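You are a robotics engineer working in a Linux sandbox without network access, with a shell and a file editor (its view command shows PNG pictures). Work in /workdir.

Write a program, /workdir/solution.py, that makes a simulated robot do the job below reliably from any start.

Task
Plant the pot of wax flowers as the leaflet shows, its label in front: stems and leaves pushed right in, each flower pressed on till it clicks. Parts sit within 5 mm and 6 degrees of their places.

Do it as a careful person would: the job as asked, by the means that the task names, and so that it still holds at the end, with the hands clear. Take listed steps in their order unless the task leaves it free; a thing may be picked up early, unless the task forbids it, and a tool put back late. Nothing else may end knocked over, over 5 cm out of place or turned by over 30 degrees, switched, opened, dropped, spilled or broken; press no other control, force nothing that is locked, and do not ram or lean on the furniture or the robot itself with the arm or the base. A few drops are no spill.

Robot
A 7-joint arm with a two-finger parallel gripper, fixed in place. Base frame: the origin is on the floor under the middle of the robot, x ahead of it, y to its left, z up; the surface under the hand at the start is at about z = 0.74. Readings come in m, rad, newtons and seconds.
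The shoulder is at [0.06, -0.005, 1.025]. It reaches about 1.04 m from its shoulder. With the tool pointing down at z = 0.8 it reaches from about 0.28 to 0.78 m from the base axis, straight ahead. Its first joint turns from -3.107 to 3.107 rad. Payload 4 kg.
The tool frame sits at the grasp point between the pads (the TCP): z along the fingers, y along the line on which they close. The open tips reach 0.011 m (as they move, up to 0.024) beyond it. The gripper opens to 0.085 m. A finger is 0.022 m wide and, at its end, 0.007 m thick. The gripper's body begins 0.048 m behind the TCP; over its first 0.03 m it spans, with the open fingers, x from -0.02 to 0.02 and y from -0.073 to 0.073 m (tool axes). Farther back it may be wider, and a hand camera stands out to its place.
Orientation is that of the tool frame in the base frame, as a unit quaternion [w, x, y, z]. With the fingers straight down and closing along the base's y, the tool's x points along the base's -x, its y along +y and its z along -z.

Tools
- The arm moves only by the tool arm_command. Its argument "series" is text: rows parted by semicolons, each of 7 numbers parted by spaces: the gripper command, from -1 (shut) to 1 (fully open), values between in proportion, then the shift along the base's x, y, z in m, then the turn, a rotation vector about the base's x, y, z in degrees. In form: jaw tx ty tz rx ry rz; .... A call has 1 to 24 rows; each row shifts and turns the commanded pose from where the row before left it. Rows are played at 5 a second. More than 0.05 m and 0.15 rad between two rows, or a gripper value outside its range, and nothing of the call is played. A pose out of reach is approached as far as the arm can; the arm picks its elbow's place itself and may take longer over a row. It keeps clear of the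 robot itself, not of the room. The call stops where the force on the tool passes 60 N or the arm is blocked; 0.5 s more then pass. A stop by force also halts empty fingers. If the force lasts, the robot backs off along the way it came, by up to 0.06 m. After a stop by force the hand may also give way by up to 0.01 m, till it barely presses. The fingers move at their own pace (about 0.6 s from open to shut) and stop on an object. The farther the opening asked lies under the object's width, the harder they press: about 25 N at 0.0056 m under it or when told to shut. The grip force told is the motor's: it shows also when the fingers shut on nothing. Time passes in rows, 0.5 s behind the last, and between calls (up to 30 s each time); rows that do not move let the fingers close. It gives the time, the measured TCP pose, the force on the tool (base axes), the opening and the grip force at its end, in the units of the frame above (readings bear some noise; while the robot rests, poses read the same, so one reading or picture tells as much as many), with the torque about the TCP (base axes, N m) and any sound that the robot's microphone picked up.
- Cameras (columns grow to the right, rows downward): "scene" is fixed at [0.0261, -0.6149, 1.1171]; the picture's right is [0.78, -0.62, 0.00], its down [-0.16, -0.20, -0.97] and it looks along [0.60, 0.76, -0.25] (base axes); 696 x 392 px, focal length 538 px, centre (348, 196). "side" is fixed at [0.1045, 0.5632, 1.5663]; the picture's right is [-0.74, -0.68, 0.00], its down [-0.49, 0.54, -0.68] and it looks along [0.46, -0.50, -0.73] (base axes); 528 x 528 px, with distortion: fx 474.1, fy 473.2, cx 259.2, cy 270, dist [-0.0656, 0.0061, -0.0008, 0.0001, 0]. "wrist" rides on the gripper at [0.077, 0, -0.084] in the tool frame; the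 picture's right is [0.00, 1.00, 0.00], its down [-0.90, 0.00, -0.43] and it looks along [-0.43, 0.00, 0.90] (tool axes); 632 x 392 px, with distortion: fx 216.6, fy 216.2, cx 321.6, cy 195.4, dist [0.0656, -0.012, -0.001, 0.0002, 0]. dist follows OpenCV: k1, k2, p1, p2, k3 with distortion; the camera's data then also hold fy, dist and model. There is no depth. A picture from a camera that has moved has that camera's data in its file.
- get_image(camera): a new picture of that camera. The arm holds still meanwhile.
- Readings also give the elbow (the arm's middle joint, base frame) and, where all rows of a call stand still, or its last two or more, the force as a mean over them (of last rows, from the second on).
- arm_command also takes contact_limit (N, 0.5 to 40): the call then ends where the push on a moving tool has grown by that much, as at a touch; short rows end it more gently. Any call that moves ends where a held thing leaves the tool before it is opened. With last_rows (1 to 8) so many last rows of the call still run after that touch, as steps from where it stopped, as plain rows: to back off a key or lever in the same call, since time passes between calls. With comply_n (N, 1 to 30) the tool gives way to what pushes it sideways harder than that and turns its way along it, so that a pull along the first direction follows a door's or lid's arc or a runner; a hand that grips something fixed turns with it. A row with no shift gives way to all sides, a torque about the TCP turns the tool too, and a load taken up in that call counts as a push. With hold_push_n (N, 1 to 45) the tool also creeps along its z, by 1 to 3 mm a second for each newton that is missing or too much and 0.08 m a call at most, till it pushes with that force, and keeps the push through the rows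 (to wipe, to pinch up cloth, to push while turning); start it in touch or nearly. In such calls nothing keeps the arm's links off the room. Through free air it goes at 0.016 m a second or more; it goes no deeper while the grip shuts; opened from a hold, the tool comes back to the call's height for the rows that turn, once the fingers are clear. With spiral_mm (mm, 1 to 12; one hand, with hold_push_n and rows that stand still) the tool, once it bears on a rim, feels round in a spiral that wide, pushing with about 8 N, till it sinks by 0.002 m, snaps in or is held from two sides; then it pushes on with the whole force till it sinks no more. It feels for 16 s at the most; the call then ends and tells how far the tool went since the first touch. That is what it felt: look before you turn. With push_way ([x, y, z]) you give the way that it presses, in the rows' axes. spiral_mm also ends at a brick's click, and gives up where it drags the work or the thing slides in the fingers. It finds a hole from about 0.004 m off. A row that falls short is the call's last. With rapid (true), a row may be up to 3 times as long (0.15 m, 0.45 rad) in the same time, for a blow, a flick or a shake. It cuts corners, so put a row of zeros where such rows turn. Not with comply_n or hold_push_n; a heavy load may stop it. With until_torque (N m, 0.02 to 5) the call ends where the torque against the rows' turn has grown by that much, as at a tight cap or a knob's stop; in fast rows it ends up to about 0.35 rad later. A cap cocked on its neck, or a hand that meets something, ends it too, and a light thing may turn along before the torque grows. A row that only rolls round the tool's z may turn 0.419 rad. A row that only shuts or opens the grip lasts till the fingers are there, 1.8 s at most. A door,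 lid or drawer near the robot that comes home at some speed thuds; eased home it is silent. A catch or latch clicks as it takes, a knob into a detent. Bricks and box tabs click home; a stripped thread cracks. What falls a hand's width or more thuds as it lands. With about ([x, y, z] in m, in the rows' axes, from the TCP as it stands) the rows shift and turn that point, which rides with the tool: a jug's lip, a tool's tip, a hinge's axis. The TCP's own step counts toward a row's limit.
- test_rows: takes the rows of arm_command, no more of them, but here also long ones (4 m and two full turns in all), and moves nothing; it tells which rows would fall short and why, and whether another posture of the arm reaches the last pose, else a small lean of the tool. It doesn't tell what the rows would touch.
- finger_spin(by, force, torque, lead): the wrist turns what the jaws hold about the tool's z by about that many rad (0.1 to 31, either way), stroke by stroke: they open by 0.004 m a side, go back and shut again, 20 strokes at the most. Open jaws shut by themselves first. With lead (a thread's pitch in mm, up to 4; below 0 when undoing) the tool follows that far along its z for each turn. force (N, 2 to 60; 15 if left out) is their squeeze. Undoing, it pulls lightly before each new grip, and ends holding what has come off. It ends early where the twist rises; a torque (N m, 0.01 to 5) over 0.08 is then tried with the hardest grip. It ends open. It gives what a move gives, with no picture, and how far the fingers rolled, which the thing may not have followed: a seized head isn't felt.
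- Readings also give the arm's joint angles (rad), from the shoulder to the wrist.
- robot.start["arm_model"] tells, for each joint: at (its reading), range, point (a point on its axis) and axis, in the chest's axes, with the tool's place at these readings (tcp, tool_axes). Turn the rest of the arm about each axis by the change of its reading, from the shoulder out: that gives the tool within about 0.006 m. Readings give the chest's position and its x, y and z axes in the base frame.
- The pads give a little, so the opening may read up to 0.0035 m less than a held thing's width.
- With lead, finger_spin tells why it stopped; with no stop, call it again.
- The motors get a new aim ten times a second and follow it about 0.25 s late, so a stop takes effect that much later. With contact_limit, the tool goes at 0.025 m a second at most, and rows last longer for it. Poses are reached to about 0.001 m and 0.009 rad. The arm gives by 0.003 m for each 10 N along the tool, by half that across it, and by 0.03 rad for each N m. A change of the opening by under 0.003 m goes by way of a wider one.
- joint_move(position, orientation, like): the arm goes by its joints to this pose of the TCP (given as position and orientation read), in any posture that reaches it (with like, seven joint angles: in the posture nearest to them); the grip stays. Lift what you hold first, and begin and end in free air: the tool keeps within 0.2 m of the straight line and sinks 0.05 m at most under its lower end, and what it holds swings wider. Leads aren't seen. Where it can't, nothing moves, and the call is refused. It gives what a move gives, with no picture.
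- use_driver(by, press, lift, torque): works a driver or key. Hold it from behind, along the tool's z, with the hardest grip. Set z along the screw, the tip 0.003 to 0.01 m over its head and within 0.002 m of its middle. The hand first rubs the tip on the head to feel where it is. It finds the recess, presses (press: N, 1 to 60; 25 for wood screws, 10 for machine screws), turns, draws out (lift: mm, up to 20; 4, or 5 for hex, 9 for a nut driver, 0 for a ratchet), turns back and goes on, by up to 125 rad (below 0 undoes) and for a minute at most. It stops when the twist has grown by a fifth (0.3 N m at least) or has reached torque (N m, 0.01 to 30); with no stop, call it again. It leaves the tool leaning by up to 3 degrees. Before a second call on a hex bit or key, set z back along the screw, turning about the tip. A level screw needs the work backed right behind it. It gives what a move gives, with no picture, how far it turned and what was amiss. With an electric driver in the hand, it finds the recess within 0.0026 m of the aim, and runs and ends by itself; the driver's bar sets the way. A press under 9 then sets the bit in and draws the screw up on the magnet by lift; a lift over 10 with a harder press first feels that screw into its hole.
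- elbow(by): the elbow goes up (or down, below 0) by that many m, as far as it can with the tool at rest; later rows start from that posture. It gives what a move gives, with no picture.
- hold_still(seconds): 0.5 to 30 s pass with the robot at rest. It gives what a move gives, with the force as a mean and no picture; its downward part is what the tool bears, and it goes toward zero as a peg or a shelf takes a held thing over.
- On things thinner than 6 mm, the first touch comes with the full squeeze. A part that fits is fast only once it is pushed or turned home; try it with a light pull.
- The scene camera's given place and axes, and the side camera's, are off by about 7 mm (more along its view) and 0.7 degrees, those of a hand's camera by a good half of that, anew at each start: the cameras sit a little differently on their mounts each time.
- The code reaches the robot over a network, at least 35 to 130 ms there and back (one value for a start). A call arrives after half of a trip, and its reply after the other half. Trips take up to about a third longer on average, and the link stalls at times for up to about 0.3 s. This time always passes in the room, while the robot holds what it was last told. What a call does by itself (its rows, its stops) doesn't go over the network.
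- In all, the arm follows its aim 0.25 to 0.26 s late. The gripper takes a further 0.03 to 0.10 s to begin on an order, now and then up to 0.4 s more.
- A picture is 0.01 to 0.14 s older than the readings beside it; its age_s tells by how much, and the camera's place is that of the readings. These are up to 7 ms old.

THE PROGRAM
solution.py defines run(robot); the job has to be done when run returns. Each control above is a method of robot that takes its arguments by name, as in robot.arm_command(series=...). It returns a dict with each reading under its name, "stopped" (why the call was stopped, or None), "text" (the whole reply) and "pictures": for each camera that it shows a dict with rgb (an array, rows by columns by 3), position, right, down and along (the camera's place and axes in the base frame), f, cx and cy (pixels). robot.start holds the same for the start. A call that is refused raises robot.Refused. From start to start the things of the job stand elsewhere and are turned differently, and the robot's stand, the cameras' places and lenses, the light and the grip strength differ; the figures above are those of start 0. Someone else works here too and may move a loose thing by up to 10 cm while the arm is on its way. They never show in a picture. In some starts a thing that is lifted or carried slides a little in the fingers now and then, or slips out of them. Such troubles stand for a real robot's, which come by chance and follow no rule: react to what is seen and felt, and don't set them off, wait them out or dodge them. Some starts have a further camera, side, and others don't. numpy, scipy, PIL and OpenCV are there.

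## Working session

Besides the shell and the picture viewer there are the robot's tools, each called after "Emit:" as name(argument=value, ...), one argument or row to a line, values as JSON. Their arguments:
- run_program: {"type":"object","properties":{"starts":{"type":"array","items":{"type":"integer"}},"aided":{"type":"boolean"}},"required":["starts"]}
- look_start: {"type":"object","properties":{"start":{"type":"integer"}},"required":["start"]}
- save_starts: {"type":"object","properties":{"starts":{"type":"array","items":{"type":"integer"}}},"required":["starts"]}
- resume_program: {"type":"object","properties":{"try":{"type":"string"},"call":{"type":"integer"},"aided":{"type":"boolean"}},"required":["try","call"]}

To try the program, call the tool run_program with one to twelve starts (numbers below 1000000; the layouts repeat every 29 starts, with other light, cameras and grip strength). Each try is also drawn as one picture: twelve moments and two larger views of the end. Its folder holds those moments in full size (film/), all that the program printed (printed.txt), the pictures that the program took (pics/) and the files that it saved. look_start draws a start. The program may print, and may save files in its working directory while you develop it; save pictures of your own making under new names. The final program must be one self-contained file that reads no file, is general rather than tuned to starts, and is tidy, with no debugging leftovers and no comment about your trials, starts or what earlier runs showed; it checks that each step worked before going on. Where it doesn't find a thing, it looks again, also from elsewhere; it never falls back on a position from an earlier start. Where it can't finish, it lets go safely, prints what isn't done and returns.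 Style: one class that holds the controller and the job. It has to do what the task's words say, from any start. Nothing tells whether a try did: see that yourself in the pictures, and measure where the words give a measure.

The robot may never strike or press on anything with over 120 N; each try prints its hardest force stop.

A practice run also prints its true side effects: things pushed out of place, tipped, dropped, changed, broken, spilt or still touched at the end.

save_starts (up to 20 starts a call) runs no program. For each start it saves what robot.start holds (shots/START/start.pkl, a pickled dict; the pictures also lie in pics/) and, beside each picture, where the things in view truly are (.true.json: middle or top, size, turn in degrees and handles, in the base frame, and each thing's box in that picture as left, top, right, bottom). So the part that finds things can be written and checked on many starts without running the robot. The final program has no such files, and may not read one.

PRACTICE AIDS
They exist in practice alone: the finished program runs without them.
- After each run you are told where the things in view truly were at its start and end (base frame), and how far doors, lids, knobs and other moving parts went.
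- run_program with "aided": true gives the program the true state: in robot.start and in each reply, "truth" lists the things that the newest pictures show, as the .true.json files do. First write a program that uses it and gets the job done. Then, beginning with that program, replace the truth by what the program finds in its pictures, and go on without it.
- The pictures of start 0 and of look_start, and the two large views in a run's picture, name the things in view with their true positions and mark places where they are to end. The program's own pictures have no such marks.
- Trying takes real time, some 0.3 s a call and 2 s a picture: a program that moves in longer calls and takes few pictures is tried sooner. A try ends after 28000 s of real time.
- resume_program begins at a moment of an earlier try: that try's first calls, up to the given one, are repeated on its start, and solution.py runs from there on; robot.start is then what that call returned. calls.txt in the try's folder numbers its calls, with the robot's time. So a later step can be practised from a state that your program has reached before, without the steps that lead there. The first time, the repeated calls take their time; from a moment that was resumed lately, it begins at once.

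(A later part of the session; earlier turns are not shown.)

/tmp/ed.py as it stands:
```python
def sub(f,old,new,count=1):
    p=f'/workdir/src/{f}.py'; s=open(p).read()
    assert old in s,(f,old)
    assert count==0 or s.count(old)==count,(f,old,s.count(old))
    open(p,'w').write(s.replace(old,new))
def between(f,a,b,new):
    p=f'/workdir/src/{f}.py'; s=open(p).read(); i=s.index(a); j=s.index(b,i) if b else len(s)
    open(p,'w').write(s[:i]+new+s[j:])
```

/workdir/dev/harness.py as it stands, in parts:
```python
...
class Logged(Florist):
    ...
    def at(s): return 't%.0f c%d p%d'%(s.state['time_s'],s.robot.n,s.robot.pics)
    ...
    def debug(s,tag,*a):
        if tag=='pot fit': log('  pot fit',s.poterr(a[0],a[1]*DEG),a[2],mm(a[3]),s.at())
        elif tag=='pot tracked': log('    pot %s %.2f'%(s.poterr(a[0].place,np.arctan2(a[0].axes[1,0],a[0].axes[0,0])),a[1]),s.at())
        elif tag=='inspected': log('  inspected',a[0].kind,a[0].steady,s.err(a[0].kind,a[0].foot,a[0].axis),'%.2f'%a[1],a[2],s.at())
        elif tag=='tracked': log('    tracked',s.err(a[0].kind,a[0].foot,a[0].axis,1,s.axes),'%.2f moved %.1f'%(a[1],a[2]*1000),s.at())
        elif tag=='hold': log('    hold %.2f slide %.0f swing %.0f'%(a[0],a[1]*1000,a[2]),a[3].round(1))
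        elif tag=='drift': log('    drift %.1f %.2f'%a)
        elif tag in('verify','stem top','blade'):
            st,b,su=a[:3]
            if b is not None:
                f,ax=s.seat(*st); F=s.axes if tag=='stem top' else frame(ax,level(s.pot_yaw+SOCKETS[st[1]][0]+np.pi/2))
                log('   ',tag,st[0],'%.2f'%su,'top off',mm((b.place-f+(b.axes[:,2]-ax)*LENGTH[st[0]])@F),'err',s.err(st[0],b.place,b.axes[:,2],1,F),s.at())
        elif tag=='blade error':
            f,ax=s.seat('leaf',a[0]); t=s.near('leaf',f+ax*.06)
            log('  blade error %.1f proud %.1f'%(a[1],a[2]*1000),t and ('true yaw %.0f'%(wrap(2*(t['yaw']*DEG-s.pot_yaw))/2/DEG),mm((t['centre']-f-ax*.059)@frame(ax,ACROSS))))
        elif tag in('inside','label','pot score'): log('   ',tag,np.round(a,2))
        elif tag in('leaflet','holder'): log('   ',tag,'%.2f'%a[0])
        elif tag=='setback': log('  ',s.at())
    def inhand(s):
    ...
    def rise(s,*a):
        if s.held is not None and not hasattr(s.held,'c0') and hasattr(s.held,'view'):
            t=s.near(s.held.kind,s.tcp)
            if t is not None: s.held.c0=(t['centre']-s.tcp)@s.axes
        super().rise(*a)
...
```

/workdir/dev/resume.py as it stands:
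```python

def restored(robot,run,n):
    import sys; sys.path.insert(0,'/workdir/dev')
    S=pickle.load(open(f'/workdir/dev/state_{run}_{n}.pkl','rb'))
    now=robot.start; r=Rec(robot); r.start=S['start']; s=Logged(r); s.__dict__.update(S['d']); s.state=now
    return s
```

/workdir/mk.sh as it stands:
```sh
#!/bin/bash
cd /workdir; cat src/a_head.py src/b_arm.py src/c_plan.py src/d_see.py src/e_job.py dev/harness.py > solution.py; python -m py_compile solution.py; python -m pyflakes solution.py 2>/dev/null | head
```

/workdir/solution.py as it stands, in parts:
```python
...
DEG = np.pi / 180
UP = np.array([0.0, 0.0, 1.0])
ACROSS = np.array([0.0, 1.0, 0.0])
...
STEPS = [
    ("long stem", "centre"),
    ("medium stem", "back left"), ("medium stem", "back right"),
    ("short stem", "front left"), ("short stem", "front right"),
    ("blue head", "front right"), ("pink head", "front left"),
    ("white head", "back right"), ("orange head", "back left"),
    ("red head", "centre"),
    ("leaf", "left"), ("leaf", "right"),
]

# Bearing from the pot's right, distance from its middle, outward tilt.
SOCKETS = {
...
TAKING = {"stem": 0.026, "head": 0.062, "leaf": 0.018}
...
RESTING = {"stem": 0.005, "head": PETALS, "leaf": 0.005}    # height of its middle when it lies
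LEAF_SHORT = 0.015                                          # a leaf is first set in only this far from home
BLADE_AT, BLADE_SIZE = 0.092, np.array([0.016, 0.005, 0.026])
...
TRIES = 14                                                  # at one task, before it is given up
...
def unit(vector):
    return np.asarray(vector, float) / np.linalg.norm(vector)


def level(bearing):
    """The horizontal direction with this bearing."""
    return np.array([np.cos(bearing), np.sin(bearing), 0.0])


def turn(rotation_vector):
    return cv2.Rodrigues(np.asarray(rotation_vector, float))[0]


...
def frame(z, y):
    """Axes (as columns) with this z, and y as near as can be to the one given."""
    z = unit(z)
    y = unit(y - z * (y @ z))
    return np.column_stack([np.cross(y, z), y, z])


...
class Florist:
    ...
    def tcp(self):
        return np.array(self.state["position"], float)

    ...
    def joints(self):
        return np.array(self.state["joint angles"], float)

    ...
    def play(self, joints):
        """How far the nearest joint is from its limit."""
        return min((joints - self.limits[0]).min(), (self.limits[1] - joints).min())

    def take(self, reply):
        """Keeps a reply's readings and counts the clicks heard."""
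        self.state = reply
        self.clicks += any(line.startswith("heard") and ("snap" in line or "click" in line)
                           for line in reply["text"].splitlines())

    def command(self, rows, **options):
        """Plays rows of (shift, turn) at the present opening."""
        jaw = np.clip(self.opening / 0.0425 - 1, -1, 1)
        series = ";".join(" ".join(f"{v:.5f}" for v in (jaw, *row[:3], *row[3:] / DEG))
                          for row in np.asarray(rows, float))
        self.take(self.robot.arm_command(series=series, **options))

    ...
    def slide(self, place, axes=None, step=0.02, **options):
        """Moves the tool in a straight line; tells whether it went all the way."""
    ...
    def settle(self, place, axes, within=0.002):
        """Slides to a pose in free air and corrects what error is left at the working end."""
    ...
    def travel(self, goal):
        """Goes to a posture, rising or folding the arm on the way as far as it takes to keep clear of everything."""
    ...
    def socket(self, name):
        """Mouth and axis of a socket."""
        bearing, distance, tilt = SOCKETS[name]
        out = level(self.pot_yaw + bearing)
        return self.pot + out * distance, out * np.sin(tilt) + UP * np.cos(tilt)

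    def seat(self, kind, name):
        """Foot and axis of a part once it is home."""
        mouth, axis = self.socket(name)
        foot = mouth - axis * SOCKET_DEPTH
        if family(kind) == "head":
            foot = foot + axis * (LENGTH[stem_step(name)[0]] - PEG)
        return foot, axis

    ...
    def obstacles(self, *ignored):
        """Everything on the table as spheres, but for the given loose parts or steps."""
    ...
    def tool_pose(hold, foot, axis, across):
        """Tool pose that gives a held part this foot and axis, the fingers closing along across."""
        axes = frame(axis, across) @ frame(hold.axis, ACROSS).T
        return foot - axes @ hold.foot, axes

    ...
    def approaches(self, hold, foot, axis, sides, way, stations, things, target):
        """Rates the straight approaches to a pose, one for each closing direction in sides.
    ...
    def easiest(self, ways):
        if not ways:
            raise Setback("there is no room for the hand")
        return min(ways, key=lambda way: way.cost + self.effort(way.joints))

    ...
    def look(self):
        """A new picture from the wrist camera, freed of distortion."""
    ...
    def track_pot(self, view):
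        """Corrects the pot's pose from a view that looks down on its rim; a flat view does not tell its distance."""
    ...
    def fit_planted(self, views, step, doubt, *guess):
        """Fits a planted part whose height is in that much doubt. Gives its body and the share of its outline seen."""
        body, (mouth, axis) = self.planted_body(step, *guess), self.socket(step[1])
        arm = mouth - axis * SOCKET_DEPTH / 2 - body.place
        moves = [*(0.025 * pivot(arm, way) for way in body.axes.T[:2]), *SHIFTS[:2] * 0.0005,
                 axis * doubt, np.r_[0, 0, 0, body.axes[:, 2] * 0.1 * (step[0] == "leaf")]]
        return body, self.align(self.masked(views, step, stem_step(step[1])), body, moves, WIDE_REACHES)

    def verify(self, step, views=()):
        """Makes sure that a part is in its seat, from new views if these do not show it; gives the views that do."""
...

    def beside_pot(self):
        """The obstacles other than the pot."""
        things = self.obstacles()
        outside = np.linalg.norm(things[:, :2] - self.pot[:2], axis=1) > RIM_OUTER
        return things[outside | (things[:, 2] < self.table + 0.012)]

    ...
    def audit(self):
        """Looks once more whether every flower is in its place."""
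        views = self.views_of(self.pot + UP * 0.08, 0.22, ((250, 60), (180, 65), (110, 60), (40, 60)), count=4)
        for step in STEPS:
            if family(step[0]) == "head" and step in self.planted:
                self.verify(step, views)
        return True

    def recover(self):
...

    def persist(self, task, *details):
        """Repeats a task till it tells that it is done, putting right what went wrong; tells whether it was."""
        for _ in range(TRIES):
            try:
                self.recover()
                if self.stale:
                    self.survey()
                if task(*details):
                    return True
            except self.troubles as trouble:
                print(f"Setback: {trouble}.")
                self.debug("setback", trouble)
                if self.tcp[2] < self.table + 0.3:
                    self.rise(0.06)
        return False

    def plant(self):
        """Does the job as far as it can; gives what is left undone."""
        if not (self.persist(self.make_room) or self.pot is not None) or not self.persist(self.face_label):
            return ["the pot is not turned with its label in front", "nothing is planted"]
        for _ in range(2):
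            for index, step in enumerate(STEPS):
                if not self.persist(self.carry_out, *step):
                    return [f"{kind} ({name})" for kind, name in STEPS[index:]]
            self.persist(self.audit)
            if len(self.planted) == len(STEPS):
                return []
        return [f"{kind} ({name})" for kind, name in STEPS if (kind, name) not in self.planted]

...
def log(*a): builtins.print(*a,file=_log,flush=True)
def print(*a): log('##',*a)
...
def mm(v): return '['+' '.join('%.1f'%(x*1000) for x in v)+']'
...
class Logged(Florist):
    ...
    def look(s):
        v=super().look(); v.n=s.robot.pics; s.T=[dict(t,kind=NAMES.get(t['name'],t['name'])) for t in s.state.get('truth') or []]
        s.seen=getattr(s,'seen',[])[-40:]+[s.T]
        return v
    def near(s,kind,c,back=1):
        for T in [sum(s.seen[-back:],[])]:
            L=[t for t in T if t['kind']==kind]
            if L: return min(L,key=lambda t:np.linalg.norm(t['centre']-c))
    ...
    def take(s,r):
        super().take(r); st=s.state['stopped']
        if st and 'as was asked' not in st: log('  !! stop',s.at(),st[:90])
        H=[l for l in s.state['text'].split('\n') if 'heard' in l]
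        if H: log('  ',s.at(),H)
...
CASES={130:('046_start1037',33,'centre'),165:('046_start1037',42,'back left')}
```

```bash
cd /workdir; cat runs/049_start1037/log.txt runs/050_start1037/log.txt | cut -c1-190
```

```text
start [0.0 0.0 0.0] [0.1, 0.7, 0.3] 0.013 stopped in row 3: the force on the tool changed by as much a ([0.57, 0.207, 0.86], 1)
12 [-0.8 -0.6 0.1] [-1.2, 1.0, 0.8] 0.013 stopped in row 6: the force on the tool changed by as much a ([0.57, 0.207, 0.86], 1)
20 [1.4 0.5 0.0] [-2.2, 0.0, 1.3] 0.013 stopped in row 10: the force on the tool changed by as much  ([0.571, 0.208, 0.86], 1)
30 [4.3 2.3 -1.9] [-2.5, 0.5, 24.6] 0.013  ([0.573, 0.209, 0.86], 3)
40 [5.3 2.4 -24.5] [-2.5, 0.5, 20.9] 0.0136  ([0.573, 0.209, 0.86], 3)
hold 10 [4.5 1.7 -24.5] [1.0, 0.9, 9.4] 0.0136  ([0.573, 0.208, 0.86], 3)
hold 20 [4.3 1.8 -24.6] [-1.4, -0.7, 20.2] 0.0136  ([0.573, 0.208, 0.86], 2)
hold 30 [6.0 2.2 -25.3] [-3.0, -1.3, 29.8] 0.0136  ([0.573, 0.208, 0.86], 3)
pull [5.2 1.6 -24.9] [-1.8, 0.0, 1.3] 0.0136 stopped in row 2: the force on the tool changed by as much a ([0.573, 0.208, 0.86], 3)
start [0.0 0.0 0.0] [0.0, 0.5, 0.5] 0.013 stopped in row 3: the force on the tool changed by as much a ([0.583, 0.241, 0.842], 14)
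12 [0.7 0.2 0.0] [-1.2, 1.3, 0.4] 0.013 stopped in row 7: the force on the tool changed by as much a ([0.584, 0.24, 0.842], 15)
20 [1.2 0.4 -0.2] [0.4, 1.9, 0.9] 0.013 stopped in row 10: the force on the tool changed by as much  ([0.584, 0.241, 0.842], 15)
30 [1.4 1.2 -1.6] [0.8, 6.1, 23.6] 0.013  ([0.584, 0.241, 0.841], 15)
40 [1.4 0.6 -27.0] [0.8, 4.9, 18.3] 0.013  ([0.584, 0.241, 0.841], 15)
hold 10 [1.3 0.4 -27.0] [2.1, 3.7, 9.7] 0.013  ([0.584, 0.241, 0.841], 15)
hold 20 [1.1 0.1 -27.0] [2.2, 5.1, 19.1] 0.013  ([0.584, 0.241, 0.841], 15)
hold 30 [2.3 0.2 -33.0] [1.9, 5.7, 27.2] 0.0101  ([0.585, 0.241, 0.841], 16)
pull [2.2 -0.2 -32.8] [-0.1, 0.6, 0.7] 0.0101 stopped in row 2: the force on the tool changed by as much a ([0.585, 0.241, 0.841], 15)
```

```bash
cd /workdir; cat > dev/e22.py <<'E'

def run(robot):
    key=min(CASES,key=lambda t:abs(t-robot.start['time_s'])); s=restored(robot,*CASES[key][:2]); name=CASES[key][2]
    axis=s.socket(name)[1]; g=s.tcp; kind=s.held.kind; A=s.axes
    def rep(tag):
        st=s.state; f=st['ft_force']; v=s.look(); t=s.near(kind,s.tcp)
        log(tag,mm((s.tcp-g)@frame(axis,ACROSS)),f,st['width'],(st['stopped'] or '')[:60],t and (t['centre'],t['tilt']))
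    try:
        rep('start')
        for F in (0,12,22,32):
            if F:
                s.slide(s.tcp-axis*0.015,A,step=0.002,contact_limit=3); rep('touch')
                s.command(np.zeros((12,6)),hold_push_n=F,push_way=(-axis).tolist()); rep('hold %d'%F)
                s.slide(s.tcp+axis*F*0.0003,A); rep('eased')
            s.slide(s.tcp+axis*0.008,A,step=0.002,contact_limit=4); rep('pull')
    except Exception: log(traceback.format_exc()); builtins.print('CRASH')
E
./mk.sh; cat dev/resume.py dev/e22.py >> solution.py; echo "CASES={130:('046_start1037',33,'centre'),165:('046_start1037',42,'back left')}" >> solution.py
```

```text
(no output)
```

Emit:
resume_program(
  try="046_start1037",
  call=84,
  aided=true,
)

```text
start 1037: the program ran to its end; ended at 155 s after 27 calls; force stops 0; side effects: posy stem is still touched; picture: runs/051_start1037/film.png
truly, at the start (base frame, m): clay flower pot middle [0.565, 0.202, 0.777], turned -171.0 degrees; short stem middle [0.543, 0.392, 0.789], turned -91.0 degrees; short stem middle [0.542, 0.342, 0.789], turned -91.0 degrees; medium stem middle [0.6, 0.416, 0.806], turned -91.0 degrees; medium stem middle [0.599, 0.366, 0.806], turned -91.0 degrees; long stem middle [0.598, 0.465, 0.824], turned -91.0 degrees; leaf pick middle [0.665, 0.477, 0.745], turned 143.0 degrees; leaf pick middle [0.663, 0.561, 0.745], turned 57.0 degrees; pink peony head middle [0.593, -0.125, 0.755], turned -148.0 degrees; blue blossom head middle [0.57, 0.043, 0.752], turned 9.0 degrees; orange succulent head middle [0.441, 0.008, 0.755], turned -120.0 degrees; white daisy head middle [0.663, 0.038, 0.75], turned 89.0 degrees; red rose head middle [0.51, -0.172, 0.759], turned -86.0 degrees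; stem holder middle [0.571, 0.391, 0.756], turned -91.0 degrees
truly, at the end (base frame, m): clay flower pot middle [0.57, 0.208, 0.777], turned -68.0 degrees; short stem middle [0.543, 0.392, 0.789], turned -91.0 degrees; short stem middle [0.542, 0.342, 0.789], turned -91.0 degrees; medium stem middle [0.6, 0.416, 0.806], turned -91.0 degrees; medium stem middle [0.599, 0.366, 0.806], turned -91.0 degrees; long stem middle [0.57, 0.207, 0.86], turned -86.0 degrees; leaf pick middle [0.665, 0.477, 0.745], turned 143.0 degrees; leaf pick middle [0.663, 0.561, 0.745], turned 57.0 degrees; pink peony head middle [0.593, -0.125, 0.755], turned -148.0 degrees; blue blossom head middle [0.57, 0.043, 0.752], turned 9.0 degrees; orange succulent head middle [0.441, 0.008, 0.755], turned -120.0 degrees; white daisy head middle [0.663, 0.038, 0.75], turned 89.0 degrees; red rose head middle [0.51, -0.172, 0.759], turned -86.0 degrees; stem holder middle [0.571, 0.391, 0.756], turned -91.0 degrees; flower pot leaflet middle [0.826, 0.253, 0.873], turned -84.0 degrees
```

```bash
cd /workdir; cat runs/051_start1037/log.txt | cut -c1-190
```

```text
start [0.0 0.0 0.0] [0.1, 0.7, 0.3] 0.013 stopped in row 3: the force on the tool changed by as much a ([0.57, 0.207, 0.86], 1)
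pull [-1.4 -0.8 8.1] [-0.4, -0.7, -0.7] 0.013  ([0.57, 0.207, 0.868], 1)
touch [-0.9 -0.4 0.0] [-0.1, -0.3, 0.8] 0.013 stopped in row 6: the force on the tool changed by as much a ([0.57, 0.207, 0.86], 1)
hold 12 [-0.4 -0.1 -0.1] [-0.1, 0.0, 11.9] 0.013  ([0.57, 0.208, 0.86], 0)
eased [0.1 0.2 0.1] [-0.4, -1.1, 8.1] 0.013  ([0.57, 0.208, 0.86], 1)
pull [-1.4 -0.7 3.0] [0.2, 0.3, -0.1] 0.013  ([0.57, 0.207, 0.863], 1)
touch [-1.2 -0.9 0.0] [0.4, 0.0, 0.4] 0.013 stopped in row 4: the force on the tool changed by as much a ([0.57, 0.207, 0.86], 1)
hold 22 [1.3 1.1 -0.6] [-0.6, 1.1, 20.4] 0.013  ([0.571, 0.208, 0.86], 1)
eased [0.7 0.5 -0.6] [-0.6, 1.0, 12.3] 0.013  ([0.571, 0.208, 0.86], 1)
pull [-0.8 -0.9 -0.3] [1.1, 0.4, 1.9] 0.0123  ([0.57, 0.207, 0.86], 1)
touch [-0.9 -1.0 -0.3] [0.5, 0.7, 0.7] 0.0123 stopped in row 3: the force on the tool changed by as much a ([0.57, 0.207, 0.86], 1)
hold 32 [3.5 0.7 -17.4] [0.2, 1.6, 25.6] 0.0127  ([0.572, 0.208, 0.86], 2)
eased [1.9 -0.5 -17.6] [-0.1, 0.7, 12.3] 0.0121  ([0.571, 0.207, 0.86], 2)
pull [-0.5 -1.1 -17.3] [0.8, 0.4, 1.7] 0.0121  ([0.57, 0.207, 0.86], 1)
```

```bash
cd /workdir; python - <<'E'
s=open('dev/e22.py').read()
s=s.replace("for F in (0,12,22,32):","for F in (20,28,40):").replace("s.slide(s.tcp+axis*F*0.0003,A); rep('eased')","s.slide(s.tcp+axis*(0.003+F*0.0009),A); rep('eased')")
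open('dev/e22.py','w').write(s)
E
./mk.sh; cat dev/resume.py dev/e22.py >> solution.py; echo "CASES={130:('046_start1037',33,'centre'),165:('046_start1037',42,'back left')}" >> solution.py
```

```text
(no output)
```

Emit:
resume_program(
  try="046_start1037",
  call=84,
  aided=true,
)

```text
start 1037: the program ran to its end; ended at 156 s after 25 calls; force stops 0; side effects: posy stem is still touched; picture: runs/052_start1037/film.png
truly, at the start (base frame, m): clay flower pot middle [0.565, 0.202, 0.777], turned -171.0 degrees; short stem middle [0.543, 0.392, 0.789], turned -91.0 degrees; short stem middle [0.542, 0.342, 0.789], turned -91.0 degrees; medium stem middle [0.6, 0.416, 0.806], turned -91.0 degrees; medium stem middle [0.599, 0.366, 0.806], turned -91.0 degrees; long stem middle [0.598, 0.465, 0.824], turned -91.0 degrees; leaf pick middle [0.665, 0.477, 0.745], turned 143.0 degrees; leaf pick middle [0.663, 0.561, 0.745], turned 57.0 degrees; pink peony head middle [0.593, -0.125, 0.755], turned -148.0 degrees; blue blossom head middle [0.57, 0.043, 0.752], turned 9.0 degrees; orange succulent head middle [0.441, 0.008, 0.755], turned -120.0 degrees; white daisy head middle [0.663, 0.038, 0.75], turned 89.0 degrees; red rose head middle [0.51, -0.172, 0.759], turned -86.0 degrees; stem holder middle [0.571, 0.391, 0.756], turned -91.0 degrees
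truly, at the end (base frame, m): clay flower pot middle [0.569, 0.207, 0.777], turned -68.0 degrees; short stem middle [0.543, 0.392, 0.789], turned -91.0 degrees; short stem middle [0.542, 0.342, 0.789], turned -91.0 degrees; medium stem middle [0.6, 0.416, 0.806], turned -91.0 degrees; medium stem middle [0.599, 0.366, 0.806], turned -91.0 degrees; long stem middle [0.569, 0.207, 0.884], turned -85.0 degrees; leaf pick middle [0.665, 0.477, 0.745], turned 143.0 degrees; leaf pick middle [0.663, 0.561, 0.745], turned 57.0 degrees; pink peony head middle [0.593, -0.125, 0.755], turned -148.0 degrees; blue blossom head middle [0.57, 0.043, 0.752], turned 9.0 degrees; orange succulent head middle [0.441, 0.008, 0.755], turned -120.0 degrees; white daisy head middle [0.663, 0.038, 0.75], turned 89.0 degrees; red rose head middle [0.51, -0.172, 0.759], turned -86.0 degrees; stem holder middle [0.571, 0.391, 0.756], turned -91.0 degrees; flower pot leaflet middle [0.826, 0.253, 0.873], turned -84.0 degrees
```

```bash
cd /workdir; cat runs/052_start1037/log.txt | cut -c1-190
```

```text
start [0.0 0.0 0.0] [0.1, 0.7, 0.3] 0.013 stopped in row 3: the force on the tool changed by as much a ([0.57, 0.207, 0.86], 1)
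touch [-0.6 -0.4 0.1] [-0.1, -0.3, -0.3] 0.013 stopped in row 3: the force on the tool changed by as much a ([0.57, 0.207, 0.86], 1)
hold 20 [1.2 0.3 -0.3] [-0.9, 0.0, 20.3] 0.013  ([0.571, 0.208, 0.86], 1)
eased [-1.0 -1.2 7.1] [-0.3, -0.3, -0.6] 0.013  ([0.57, 0.207, 0.867], 1)
pull [-1.8 -1.0 14.3] [-1.4, -0.6, 0.2] 0.013  ([0.57, 0.207, 0.874], 1)
touch [-1.4 -0.7 -0.1] [0.1, 0.2, 2.3] 0.013  ([0.57, 0.207, 0.86], 1)
hold 28 [2.2 1.4 -6.1] [-1.1, 1.0, 24.6] 0.013  ([0.572, 0.208, 0.86], 2)
eased [-1.3 -0.7 3.1] [0.5, 1.1, -0.4] 0.0123  ([0.57, 0.207, 0.869], 1)
pull [-2.0 -0.5 11.1] [-0.7, -0.2, -1.7] 0.0123  ([0.57, 0.207, 0.877], 1)
touch [-1.4 -0.8 -3.4] [0.2, 0.1, -0.5] 0.0123  ([0.57, 0.207, 0.863], 0)
hold 40 [4.1 1.9 -31.3] [-0.8, -0.1, 31.2] 0.01  ([0.573, 0.208, 0.86], 2)
eased [-0.8 -0.7 -14.1] [1.0, 1.9, 0.4] 0.01  ([0.569, 0.206, 0.877], 1)
pull [-1.2 -0.9 -7.0] [-0.1, -0.4, -0.7] 0.01  ([0.569, 0.207, 0.884], 1)
```

```bash
cd /workdir; for r in runs/046_*; do echo $r $(grep "verify red head" $r/log.txt | tail -1 | cut -c20-110); done; cat /tmp/ed.py; cp -r src /tmp/src_bak7
```

```text
runs/046_start1025 0.85 top off [-4.8 -3.2 0.1] err [0.1 -0.1 -0.2] tilt 2/2 t1000 c651 p185
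runs/046_start1026 0.78 top off [0.8 -3.9 0.3] err [0.6 0.3 0.5] tilt 1/1 t1015 c659 p184
runs/046_start1028 0.82 top off [-4.7 -4.3 0.5] err [0.1 -0.2 0.7] tilt 2/2 t1081 c765 p207
runs/046_start1033 0.81 top off [1.9 4.7 -0.5] err [-1.4 -1.1 -0.1] tilt 2/2 t934 c619 p171
runs/046_start1036 0.85 top off [-4.8 -3.6 0.3] err [1.0 -0.2 0.2] tilt 2/2 t929 c641 p188
runs/046_start1037 0.70 top off [-4.1 2.6 0.1] err [-0.0 -0.5 -0.1] tilt 2/2 t998 c683 p201
runs/046_start1038 0.76 top off [-1.5 0.4 0.1] err [-1.6 -0.1 0.4] tilt 1/0 t979 c645 p179
runs/046_start1039 0.93 top off [-2.0 4.2 0.7] err [0.8 -0.4 0.7] tilt 2/1 t1182 c759 p211
runs/046_start1040 0.83 top off [-5.2 -0.9 0.4] err [0.5 0.5 0.2] tilt 2/2 t1676 c1079 p305
runs/046_start1041 0.88 top off [4.6 -1.7 -0.2] err [0.2 -0.6 -0.3] tilt 2/2 t968 c661 p185
runs/046_start1042 0.71 top off [-2.8 4.4 0.7] err [0.7 -0.0 -0.1] tilt 2/2 t1062 c713 p209
runs/046_start1043 0.86 top off [3.8 -4.1 0.0] err [0.1 1.0 -0.3] tilt 2/2 t1192 c794 p220
def sub(f,old,new,count=1):
    p=f'/workdir/src/{f}.py'; s=open(p).read()
    assert old in s,(f,old)
    assert count==0 or s.count(old)==count,(f,old,s.count(old))
    open(p,'w').write(s.replace(old,new))
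def between(f,a,b,new):
    p=f'/workdir/src/{f}.py'; s=open(p).read(); i=s.index(a); j=s.index(b,i) if b else len(s)
    open(p,'w').write(s[:i]+new+s[j:])
```

```bash
cd /workdir; python - <<'E'
exec(open('/tmp/ed.py').read())
sub('a_head','''    ("leaf", "left"), ("leaf", "right"),
]
''','''    ("leaf", "left"), ("leaf", "right"),
]
ROSE = STEPS[-3]
''')
sub('a_head','''LEAF_SHORT = 0.015 ''','''FENCE = 0.043                                               # the opening that just fits round the rose
LEAF_SHORT = 0.015 ''')
sub('e_job','''    def beside_pot(self):''','''    def plumb(self, views):
        """Tells whether the rose stands upright. Its stem has play; if it leans, the fingers fence it in all round."""
        foot, axis = self.seat(*ROSE)
        lean = (self.fit_planted(views, ROSE, 0.001)[0].place - foot) * [1, 1, 0]
        self.debug("lean", lean)
        if np.linalg.norm(lean) < 0.0023:
            return True
        hold, opening = SimpleNamespace(kind=ROSE[0], foot=UP * 0.035, axis=-UP), TAKING["head"]
        way = self.easiest(self.approaches(hold, foot, axis, [unit(lean), -unit(lean)], axis,
                                           [(0.0, opening), (0.055, opening)], self.obstacles(ROSE), foot))
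        self.grip(opening)
        self.travel(way.joints)
        self.track_pot(self.look())
        place, axes = self.tool_pose(hold, *self.seat(*ROSE), way.across)
        if self.slide(place, axes, step=0.005, contact_limit=2):
            self.settle(place, axes, within=0.0007)
            self.grip(FENCE)
            for _ in range(2):
                self.settle(place, turn(UP * np.copysign(45 * DEG, -way.joints[6])) @ self.axes, within=0.0007)
            self.grip(opening)
        self.rise(way.back)
        return False

    def beside_pot(self):''')
sub('e_job','''        """Looks once more whether every flower is in its place."""
        views''','''        """Looks once more whether every flower is in its place; tells whether nothing had to be touched."""
        self.grip(0.006)
        views''')
sub('e_job','''                self.verify(step, views)
        return True
''','''                self.verify(step, views)
        return ROSE not in self.planted or self.plumb(views)
''')
sub('e_job','def persist(self, task, *details):','def persist(self, task, *details, tries=TRIES):')
sub('e_job','for _ in range(TRIES):','for _ in range(tries):')
sub('e_job','''        for _ in range(2):
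            for index, step in enumerate(STEPS):
''','''        for last in (ROSE, STEPS[-1], STEPS[-1]):
            for index, step in enumerate(STEPS[:STEPS.index(last) + 1]):
''')
sub('e_job','self.persist(self.audit)','self.persist(self.audit, tries=6)')
s=open('dev/harness.py').read()
s=s.replace("""        elif tag=='setback':""","""        elif tag=='lean':
            t=s.near('red head',s.pot,4); P=s.near('clay flower pot',s.pot,4); log('  lean',mm(a[0]),t and P and mm(np.subtract(t['centre'],P['centre'])[:2]),s.at())
        elif tag=='setback':""")
open('dev/harness.py','w').write(s)
E
cat > dev/e23.py <<'E'

def run(robot):
    key=min(CASES,key=lambda t:abs(t-robot.start['time_s'])); s=restored(robot,*CASES[key][:2]); s.held=None; s.opening=0.054
    s.planted.append(ROSE); rng=np.random.default_rng(int(key))
    def rep(tag):
        v=s.look(); T={t['name']:t for t in s.T}; P=np.array(T['clay flower pot']['centre'])
        log(tag,((np.array(T['red rose head']['centre'])-P)*1000).round()[:2].tolist(),'tcp',mm(s.tcp-s.pot),'y',s.axes[:2,1].round(2),s.state['width'],s.joints[6].round(2))
    grip=s.grip; settle=s.settle
    s.grip=lambda w:(grip(w),w in(FENCE,0.062) and np.linalg.norm(s.tcp-s.pot-UP*.153)<.01 and rep('   grip %.3f'%w))
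    try:
        for k in range(5):
            log(s.persist(s.audit,tries=3))
            hold=SimpleNamespace(kind=ROSE[0],foot=UP*0.035,axis=-UP); foot,axis=s.seat(*ROSE); d=level(rng.uniform(0,7))
            way=s.easiest(s.approaches(hold,foot,axis,[d,-d],axis,[(0,.062),(.055,.062)],s.obstacles(ROSE),foot))
            grip(0.06); s.travel(way.joints); place,axes=s.tool_pose(hold,foot,axis,way.across)
            s.slide(place,axes); s.slide(place+d*0.0135,axes,step=0.004); s.slide(place,axes); s.rise(0.055)
    except Exception: log(traceback.format_exc()); builtins.print('CRASH')
E
./mk.sh; cat dev/resume.py dev/e23.py >> solution.py; echo "CASES={619:('046_start1037',134),629:('046_start1028',134)}" >> solution.py
```

```text
(no output)
```

Emit:
resume_program(
  try="046_start1037",
  call=432,
  aided=true,
)

```text
start 1037: the program ran to its end; ended at 1262 s after 399 calls; force stops 0; side effects: none; picture: runs/053_start1037/film.png
truly, at the start (base frame, m): clay flower pot middle [0.565, 0.202, 0.777], turned -171.0 degrees; short stem middle [0.543, 0.392, 0.789], turned -91.0 degrees; short stem middle [0.542, 0.342, 0.789], turned -91.0 degrees; medium stem middle [0.6, 0.416, 0.806], turned -91.0 degrees; medium stem middle [0.599, 0.366, 0.806], turned -91.0 degrees; long stem middle [0.598, 0.465, 0.824], turned -91.0 degrees; leaf pick middle [0.665, 0.477, 0.745], turned 143.0 degrees; leaf pick middle [0.663, 0.561, 0.745], turned 57.0 degrees; pink peony head middle [0.593, -0.125, 0.755], turned -148.0 degrees; blue blossom head middle [0.57, 0.043, 0.752], turned 9.0 degrees; orange succulent head middle [0.441, 0.008, 0.755], turned -120.0 degrees; white daisy head middle [0.663, 0.038, 0.75], turned 89.0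 degrees; red rose head middle [0.51, -0.172, 0.759], turned -86.0 degrees; stem holder middle [0.571, 0.391, 0.756], turned -91.0 degrees
truly, at the end (base frame, m): clay flower pot middle [0.57, 0.208, 0.777], turned -68.0 degrees; short stem middle [0.557, 0.178, 0.824], turned -170.0 degrees; short stem middle [0.54, 0.22, 0.824], turned -91.0 degrees; medium stem middle [0.604, 0.194, 0.841], turned -75.0 degrees; medium stem middle [0.584, 0.242, 0.841], turned -78.0 degrees; long stem middle [0.569, 0.206, 0.86], turned -86.0 degrees; leaf pick middle [0.665, 0.477, 0.745], turned 143.0 degrees; leaf pick middle [0.663, 0.561, 0.745], turned 57.0 degrees; pink peony head middle [0.527, 0.226, 0.875], turned -99.0 degrees; blue blossom head middle [0.553, 0.165, 0.871], turned -19.0 degrees; orange succulent head middle [0.591, 0.26, 0.908], turned -151.0 degrees; white daisy head middle [0.62, 0.187, 0.903], turned 85.0 degrees; red rose head middle [0.569, 0.204, 0.951], turned -82.0 degrees; flower pot leaflet middle [0.826, 0.253, 0.873], turned -84.0 degrees; stem holder middle [0.571, 0.391, 0.756], turned -91.0 degrees
```

Emit:
resume_program(
  try="046_start1028",
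  call=452,
  aided=true,
)

```text
start 1028: the program ran to its end; ended at 1315 s after 410 calls; force stops 0; side effects: none; picture: runs/054_start1028/film.png
truly, at the start (base frame, m): clay flower pot middle [0.63, 0.232, 0.777], turned 10.0 degrees; short stem middle [0.493, 0.425, 0.789], turned -92.0 degrees; short stem middle [0.491, 0.375, 0.789], turned -92.0 degrees; medium stem middle [0.55, 0.448, 0.806], turned -92.0 degrees; medium stem middle [0.548, 0.398, 0.806], turned -92.0 degrees; long stem middle [0.553, 0.498, 0.824], turned -92.0 degrees; leaf pick middle [0.666, 0.374, 0.745], turned -72.0 degrees; leaf pick middle [0.699, 0.526, 0.745], turned -20.0 degrees; pink peony head middle [0.431, -0.155, 0.755], turned -136.0 degrees; blue blossom head middle [0.56, 0.049, 0.752], turned 159.0 degrees; orange succulent head middle [0.664, -0.019, 0.755], turned 59.0 degrees; white daisy head middle [0.452, 0.207, 0.75], turned -7.0 degrees; red rose head middle [0.575, -0.095, 0.759], turned -45.0 degrees; stem holder middle [0.521, 0.424, 0.756], turned -92.0 degrees
truly, at the end (base frame, m): clay flower pot middle [0.636, 0.241, 0.777], turned -67.0 degrees; short stem middle [0.624, 0.211, 0.824], turned -169.0 degrees; short stem middle [0.606, 0.253, 0.824], turned -86.0 degrees; medium stem middle [0.671, 0.228, 0.841], turned -112.0 degrees; medium stem middle [0.65, 0.276, 0.841], turned -146.0 degrees; long stem middle [0.635, 0.24, 0.86], turned -83.0 degrees; leaf pick middle [0.666, 0.374, 0.745], turned -72.0 degrees; leaf pick middle [0.699, 0.526, 0.745], turned -20.0 degrees; pink peony head middle [0.593, 0.259, 0.875], turned -34.0 degrees; blue blossom head middle [0.619, 0.199, 0.872], turned 144.0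 degrees; orange succulent head middle [0.657, 0.294, 0.908], turned 65.0 degrees; white daisy head middle [0.687, 0.221, 0.903], turned 83.0 degrees; red rose head middle [0.635, 0.239, 0.951], turned -46.0 degrees; flower pot leaflet middle [0.869, 0.21, 0.873], turned -90.0 degrees; stem holder middle [0.521, 0.424, 0.756], turned -92.0 degrees
```

```bash
cd /workdir; grep -hv verify runs/053_start1037/log.txt runs/054_start1028/log.txt | cut -c1-190
```

```text
  lean [0.2 4.0 0.0] [0.0 5.0] t648 c13 p4
    pot [-0.2 0.1 0.5] 0.4 0.71 t658 c17 p5
   grip 0.043 [0.0, 1.0] tcp [0.1 0.3 153.6] y [-0.04 -1.  ] 0.0427 -0.43
   grip 0.062 [0.0, 5.0] tcp [0.4 0.4 154.0] y [ 1.   -0.04] 0.0628 0.97
  lean [-0.3 4.4 0.0] [0.0 5.0] t690 c40 p11
    pot [-0.4 0.3 0.5] 0.4 0.74 t700 c44 p12
   grip 0.043 [0.0, 1.0] tcp [0.3 -0.2 153.6] y [ 0.08 -1.  ] 0.0428 -0.32
   grip 0.062 [0.0, 4.0] tcp [0.1 -0.4 152.8] y [1.   0.08] 0.0621 1.08
  lean [0.0 3.5 0.0] [0.0 4.0] t734 c68 p18
    pot [-0.6 -0.1 0.5] 0.4 0.69 t743 c72 p19
   grip 0.043 [-2.0, 1.0] tcp [0.3 -0.0 153.3] y [-0. -1.] 0.0438 -0.4
   grip 0.062 [-1.0, -1.0] tcp [0.4 0.3 153.7] y [ 1.   -0.01] 0.0626 1.0
False
  lean [2.7 2.5 0.0] [3.0 3.0] t790 c102 p25
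    pot [-0.3 -0.0 0.5] 0.4 0.77 t797 c106 p26
   grip 0.043 [1.0, 1.0] tcp [-0.3 0.2 153.2] y [-0.73 -0.68] 0.0433 -1.21
   grip 0.062 [3.0, 2.0] tcp [-0.6 0.0 153.7] y [ 0.68 -0.73] 0.0617 0.2
  lean [2.3 2.5 0.0] [3.0 2.0] t833 c131 p32
    pot [-0.1 -0.1 0.5] 0.4 0.76 t840 c135 p33
   grip 0.043 [-1.0, -1.0] tcp [-0.1 -0.3 153.7] y [-0.68 -0.73] 0.0432 -1.14
   grip 0.062 [3.0, 2.0] tcp [0.4 0.7 153.6] y [ 0.74 -0.68] 0.0618 0.28
  lean [2.1 2.0 0.0] [3.0 2.0] t876 c160 p39
    pot [-0.3 0.4 0.5] 0.5 0.84 t884 c164 p40
   grip 0.043 [0.0, 0.0] tcp [-0.0 0.0 153.8] y [-0.72 -0.7 ] 0.0429 -1.19
   grip 0.062 [3.0, 2.0] tcp [-0.0 -0.3 153.6] y [ 0.7  -0.72] 0.0621 0.22
False
  lean [-4.9 0.7 0.0] [-5.0 1.0] t930 c195 p46
    pot [-0.4 0.3 0.5] 0.5 0.77 t934 c199 p47
   grip 0.043 [-1.0, 0.0] tcp [0.2 -0.3 153.5] y [-0.99  0.14] 0.0426 -2.1
   grip 0.062 [-4.0, 1.0] tcp [-0.2 0.5 153.8] y [-0.14 -0.99] 0.0628 -0.68
  lean [-4.5 0.8 0.0] [-4.0 1.0] t973 c224 p53
    pot [-0.5 -0.2 0.5] 0.5 0.82 t977 c228 p54
   grip 0.043 [0.0, 0.0] tcp [0.9 0.4 154.1] y [-0.98  0.18] 0.0428 -2.13
   grip 0.062 [-4.0, 1.0] tcp [-0.1 0.4 154.0] y [-0.18 -0.98] 0.0617 -0.71
  lean [-3.7 1.4 0.0] [-4.0 1.0] t1017 c254 p60
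    pot [-0.4 0.3 0.5] 0.5 0.84 t1022 c258 p61
   grip 0.043 [1.0, 2.0] tcp [-0.1 0.2 153.5] y [-0.94  0.35] 0.043 -2.3
   grip 0.062 [-3.0, 1.0] tcp [-0.4 0.2 153.5] y [-0.35 -0.94] 0.0621 -0.9
False
  lean [1.5 3.0 0.0] [2.0 4.0] t1075 c291 p67
    pot [-0.1 0.2 0.5] 0.5 0.76 t1083 c295 p68
   grip 0.043 [0.0, 1.0] tcp [0.4 -0.1 153.3] y [-0.43 -0.9 ] 0.0431 -0.83
   grip 0.062 [1.0, 3.0] tcp [-0.2 -0.3 153.8] y [ 0.9  -0.43] 0.0623 0.57
  lean [0.7 2.8 0.0] [1.0 3.0] t1117 c319 p74
    pot [-0.5 0.1 0.5] 0.5 0.80 t1126 c323 p75
   grip 0.043 [2.0, 0.0] tcp [0.3 0.1 153.3] y [-0.24 -0.97] 0.0437 -0.64
   grip 0.062 [2.0, 2.0] tcp [0.3 -0.2 153.6] y [ 0.97 -0.24] 0.0625 0.78
  lean [1.5 1.7 0.0] [2.0 2.0] t1159 c346 p81
True
  lean [-1.8 3.4 0.0] [-2.0 4.0] t1198 c366 p85
    pot [-0.2 0.2 0.5] 0.5 0.66 t1209 c370 p86
   grip 0.043 [0.0, 2.0] tcp [0.0 0.1 153.6] y [ 0.48 -0.88] 0.0429 0.11
   grip 0.062 [0.0, 0.0] tcp [0.3 -0.4 153.6] y [-0.88 -0.48] 0.063 -1.3
  lean [0.1 0.3 0.0] [0.0 0.0] t1249 c392 p92
True
  lean [-2.2 3.3 0.0] [-1.0 4.0] t657 c12 p4
    pot [1.0 1.1 -0.1] -0.5 0.66 t668 c16 p5
   grip 0.043 [-2.0, -2.0] tcp [0.2 0.4 153.9] y [ 0.55 -0.83] 0.043 0.18
   grip 0.062 [-2.0, 5.0] tcp [0.3 0.0 154.1] y [-0.84 -0.55] 0.0627 -1.28
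  lean [-3.0 3.3 0.0] [-2.0 5.0] t708 c40 p11
    pot [0.7 0.2 -0.1] -0.5 0.70 t713 c44 p12
   grip 0.043 [2.0, 2.0] tcp [0.5 0.4 153.2] y [-0.66  0.75] 0.0435 -2.8
   grip 0.062 [-2.0, 3.0] tcp [0.4 -0.7 153.4] y [-0.75 -0.66] 0.0623 -1.35
  lean [-2.0 3.2 0.0] [-2.0 3.0] t753 c69 p18
    pot [1.0 0.8 -0.1] -0.5 0.63 t764 c73 p19
   grip 0.043 [1.0, 1.0] tcp [0.2 0.1 154.0] y [ 0.54 -0.84] 0.0428 0.18
   grip 0.062 [1.0, 0.0] tcp [0.4 0.5 154.7] y [-0.84 -0.54] 0.0617 -1.28
False
  lean [2.8 -0.1 0.0] [4.0 0.0] t819 c107 p25
    pot [0.9 0.3 -0.1] -0.5 0.70 t825 c111 p26
   grip 0.043 [1.0, 0.0] tcp [0.4 -0.0 154.0] y [-1.    0.04] 0.0432 -2.01
   grip 0.062 [0.0, -1.0] tcp [-0.0 -0.1 154.0] y [-0.05 -1.  ] 0.0619 -0.55
  lean [-0.4 -1.3 0.0] [0.0 -1.0] t863 c137 p32
True
  lean [3.5 2.1 0.0] [5.0 2.0] t902 c156 p36
    pot [1.1 0.5 -0.1] -0.5 0.67 t908 c160 p37
   grip 0.043 [2.0, 0.0] tcp [-0.3 0.1 153.1] y [-0.85 -0.52] 0.0434 -1.41
   grip 0.062 [5.0, 2.0] tcp [0.7 0.3 154.3] y [ 0.52 -0.86] 0.0622 0.05
  lean [3.5 1.9 0.0] [5.0 2.0] t944 c185 p43
    pot [1.1 0.4 -0.1] -0.4 0.75 t951 c189 p44
   grip 0.043 [1.0, 0.0] tcp [0.3 -0.0 153.6] y [-0.87 -0.49] 0.0432 -1.47
   grip 0.062 [5.0, 2.0] tcp [0.2 0.6 153.1] y [ 0.48 -0.88] 0.062 -0.01
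  lean [3.6 2.0 0.0] [5.0 2.0] t985 c212 p50
    pot [1.1 0.2 -0.1] -0.4 0.67 t992 c216 p51
   grip 0.043 [0.0, 1.0] tcp [-0.4 -0.2 154.1] y [-0.88 -0.48] 0.0431 -1.46
   grip 0.062 [5.0, 1.0] tcp [-0.1 0.4 153.8] y [ 0.48 -0.88] 0.0618 -0.0
False
  lean [2.0 -3.1 0.0] [4.0 -4.0] t1039 c246 p57
    pot [1.1 0.7 -0.1] -0.4 0.68 t1050 c250 p58
   grip 0.043 [2.0, -1.0] tcp [-0.1 -0.3 154.0] y [ 0.55 -0.84] 0.0428 0.18
   grip 0.062 [4.0, -3.0] tcp [0.3 0.4 153.2] y [-0.84 -0.55] 0.0615 -1.27
  lean [2.1 -3.2 -0.0] [4.0 -3.0] t1090 c274 p64
    pot [1.0 0.7 -0.1] -0.4 0.67 t1101 c278 p65
   grip 0.043 [1.0, 0.0] tcp [0.2 -0.1 154.0] y [ 0.56 -0.83] 0.0431 0.19
   grip 0.062 [4.0, -3.0] tcp [-0.3 -0.0 153.0] y [-0.83 -0.56] 0.0626 -1.26
  lean [2.0 -2.7 -0.0] [4.0 -3.0] t1142 c304 p71
    pot [1.0 1.1 -0.1] -0.4 0.61 t1154 c308 p72
   grip 0.043 [2.0, 0.0] tcp [-0.1 0.1 153.2] y [ 0.59 -0.81] 0.0436 0.23
   grip 0.062 [4.0, -2.0] tcp [-0.1 -0.2 153.4] y [-0.81 -0.59] 0.0626 -1.23
False
  lean [2.4 -1.9 0.0] [4.0 -2.0] t1210 c341 p78
    pot [0.7 0.3 -0.1] -0.4 0.79 t1216 c345 p79
   grip 0.043 [1.0, 0.0] tcp [-0.1 -0.6 152.8] y [-0.78  0.63] 0.0429 -2.64
   grip 0.062 [3.0, -3.0] tcp [-0.3 -0.1 153.5] y [-0.62 -0.78] 0.0618 -1.18
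  lean [1.8 -2.2 -0.0] [3.0 -3.0] t1256 c372 p85
    pot [0.9 0.1 -0.1] -0.4 0.75 t1262 c376 p86
   grip 0.043 [2.0, -1.0] tcp [0.2 -0.9 153.2] y [-0.64  0.77] 0.0428 -2.83
   grip 0.062 [1.0, 0.0] tcp [-0.1 -0.4 153.6] y [-0.77 -0.64] 0.0628 -1.36
  lean [0.2 -0.1 0.0] [1.0 0.0] t1303 c403 p92
True
```

```bash
cd /workdir; cat > dev/e24.py <<'E'

def run(robot):
    key=min(CASES,key=lambda t:abs(t-robot.start['time_s'])); s=restored(robot,*CASES[key][:2]); s.held=None; s.opening=0.054
    s.planted.append(ROSE); rng=np.random.default_rng(int(key))
    def off():
        v=s.look(); T={t['name']:t for t in s.T}
        return (np.array(T['red rose head']['centre'])-s.pot)*[1,1,0]
    def aim(d):
        c=[frame(-UP,d*k) for k in (1,-1)]
        def q(A): return s.joints[6]+Rotation.from_matrix(A@s.axes.T).as_rotvec()[2]
        return min(c,key=lambda A:abs(q(A)+0.8))
    try:
        place=np.r_[s.pot[:2],s.tcp[2]]
        for over in (1.5,2.5,3.5,2,3,1.5,2.5,3.5,2,3):
            e=off(); d=unit(e); A=aim(d); F=np.c_[d,np.cross(UP,d)]
            s.slide(place,A); s.settle(place-d*over/1000,A,within=0.0005)
            s.grip(0.043); a=off(); t=s.tcp-place; s.grip(0.058); s.take(s.robot.hold_still(seconds=3)); b=off()
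            log(over,'from',mm(e@F),'tcp',mm(t@F),'fenced',mm(a@F),'free',mm(b@F))
            d=level(rng.uniform(0,7)); A=aim(d); s.slide(place,A); s.slide(place+d*0.013,A,step=0.005); s.slide(place,A)
    except Exception: log(traceback.format_exc()); builtins.print('CRASH')
E
./mk.sh; cat dev/resume.py dev/e24.py >> solution.py; echo "CASES={619:('046_start1037',134),629:('046_start1028',134)}" >> solution.py
```

```text
(no output)
```

Emit:
resume_program(
  try="046_start1037",
  call=431,
  aided=true,
)

```text
start 1037: the program ran to its end; ended at 748 s after 117 calls; force stops 0; side effects: none; picture: runs/055_start1037/film.png
truly, at the start (base frame, m): clay flower pot middle [0.565, 0.202, 0.777], turned -171.0 degrees; short stem middle [0.543, 0.392, 0.789], turned -91.0 degrees; short stem middle [0.542, 0.342, 0.789], turned -91.0 degrees; medium stem middle [0.6, 0.416, 0.806], turned -91.0 degrees; medium stem middle [0.599, 0.366, 0.806], turned -91.0 degrees; long stem middle [0.598, 0.465, 0.824], turned -91.0 degrees; leaf pick middle [0.665, 0.477, 0.745], turned 143.0 degrees; leaf pick middle [0.663, 0.561, 0.745], turned 57.0 degrees; pink peony head middle [0.593, -0.125, 0.755], turned -148.0 degrees; blue blossom head middle [0.57, 0.043, 0.752], turned 9.0 degrees; orange succulent head middle [0.441, 0.008, 0.755], turned -120.0 degrees; white daisy head middle [0.663, 0.038, 0.75], turned 89.0 degrees; red rose head middle [0.51, -0.172, 0.759], turned -86.0 degrees; stem holder middle [0.571, 0.391, 0.756], turned -91.0 degrees
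truly, at the end (base frame, m): clay flower pot middle [0.57, 0.208, 0.777], turned -68.0 degrees; short stem middle [0.557, 0.178, 0.824], turned -171.0 degrees; short stem middle [0.54, 0.22, 0.824], turned -91.0 degrees; medium stem middle [0.604, 0.194, 0.841], turned -74.0 degrees; medium stem middle [0.584, 0.242, 0.841], turned -78.0 degrees; long stem middle [0.571, 0.209, 0.86], turned -89.0 degrees; leaf pick middle [0.665, 0.477, 0.745], turned 143.0 degrees; leaf pick middle [0.663, 0.561, 0.745], turned 57.0 degrees; pink peony head middle [0.527, 0.226, 0.875], turned -99.0 degrees; blue blossom head middle [0.553, 0.165, 0.871], turned -20.0 degrees; orange succulent head middle [0.591, 0.26, 0.908], turned -151.0 degrees; white daisy head middle [0.62, 0.187, 0.903], turned 87.0 degrees; red rose head middle [0.574, 0.211, 0.951], turned -85.0 degrees; stem holder middle [0.571, 0.391, 0.756], turned -91.0 degrees; flower pot leaflet middle [0.826, 0.253, 0.873], turned -84.0 degrees
```

```bash
cd /workdir; cat runs/055_start1037/log.txt | cut -c1-190
```

```text
1.5 from [4.7 -0.0] tcp [-1.4 -0.1] fenced [-1.3 -0.2] free [-1.3 -0.2]
2.5 from [3.5 -0.0] tcp [-2.1 0.1] fenced [-2.9 0.0] free [-2.9 0.0]
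3.5 from [4.5 -0.0] tcp [-4.1 -0.4] fenced [-4.1 -0.7] free [-4.1 -0.7]
2 from [4.2 -0.0] tcp [-1.1 0.0] fenced [-0.1 -0.3] free [-0.8 0.3]
3 from [3.3 -0.0] tcp [-3.2 0.1] fenced [-4.7 -0.2] free [-4.7 -0.2]
1.5 from [5.7 0.0] tcp [-1.3 0.7] fenced [-2.8 0.2] free [-2.8 0.2]
2.5 from [3.7 0.0] tcp [-2.5 0.1] fenced [-4.3 -0.3] free [-4.3 -0.3]
3.5 from [5.1 -0.0] tcp [-3.4 -0.0] fenced [-4.2 -0.0] free [-4.2 -0.0]
2 from [4.2 -0.0] tcp [-2.4 0.1] fenced [-2.2 0.2] free [-2.2 0.2]
3 from [5.4 0.0] tcp [-3.0 -0.8] fenced [-4.0 -1.1] free [-4.0 -1.1]
```

```bash
cd /workdir; python - <<'E'
exec(open('/tmp/ed.py').read())
between('e_job','    def plumb(self, views):','    def beside_pot','''    def plumb(self, views):
        """Tells whether the rose stands upright; its stem has play. If not, nudges it just past upright, where it stays."""
        foot, axis = self.seat(*ROSE)
        lean = (self.fit_planted(views, ROSE, 0.001)[0].place - foot) * [1, 1, 0]
        self.debug("lean", lean)
        if np.linalg.norm(lean) < 0.0026:
            return True
        hold, opening = SimpleNamespace(kind=ROSE[0], foot=UP * 0.035, axis=-UP), TAKING["head"]
        way = self.easiest(self.approaches(hold, foot, axis, [unit(lean), -unit(lean)], axis,
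                                           [(0.0, opening), (0.055, opening)], self.obstacles(ROSE), foot))
        self.grip(opening)
        self.travel(way.joints)
        self.track_pot(self.look())
        place, axes = self.tool_pose(hold, self.seat(*ROSE)[0] - unit(lean) * 0.001, axis, way.across)
        if self.slide(place, axes, step=0.005, contact_limit=3):
            self.settle(place, axes, within=0.0005)
            self.grip(FENCE)
            self.grip(opening)
        self.rise(way.back)
        return False

''')
sub('e_job','"""Tells whether the rose stands upright; its stem has play. If not, nudges it just past upright, where it stays."""','"""Tells whether the rose stands upright, for its stem has play. If not, nudges it just past upright."""')
E
sed -i 's/range(5)/range(3)/; s/tries=3/tries=4/' dev/e23.py
./mk.sh; cat dev/resume.py dev/e23.py >> solution.py; echo "CASES={619:('046_start1037',134),629:('046_start1028',134)}" >> solution.py
```

```text
(no output)
```

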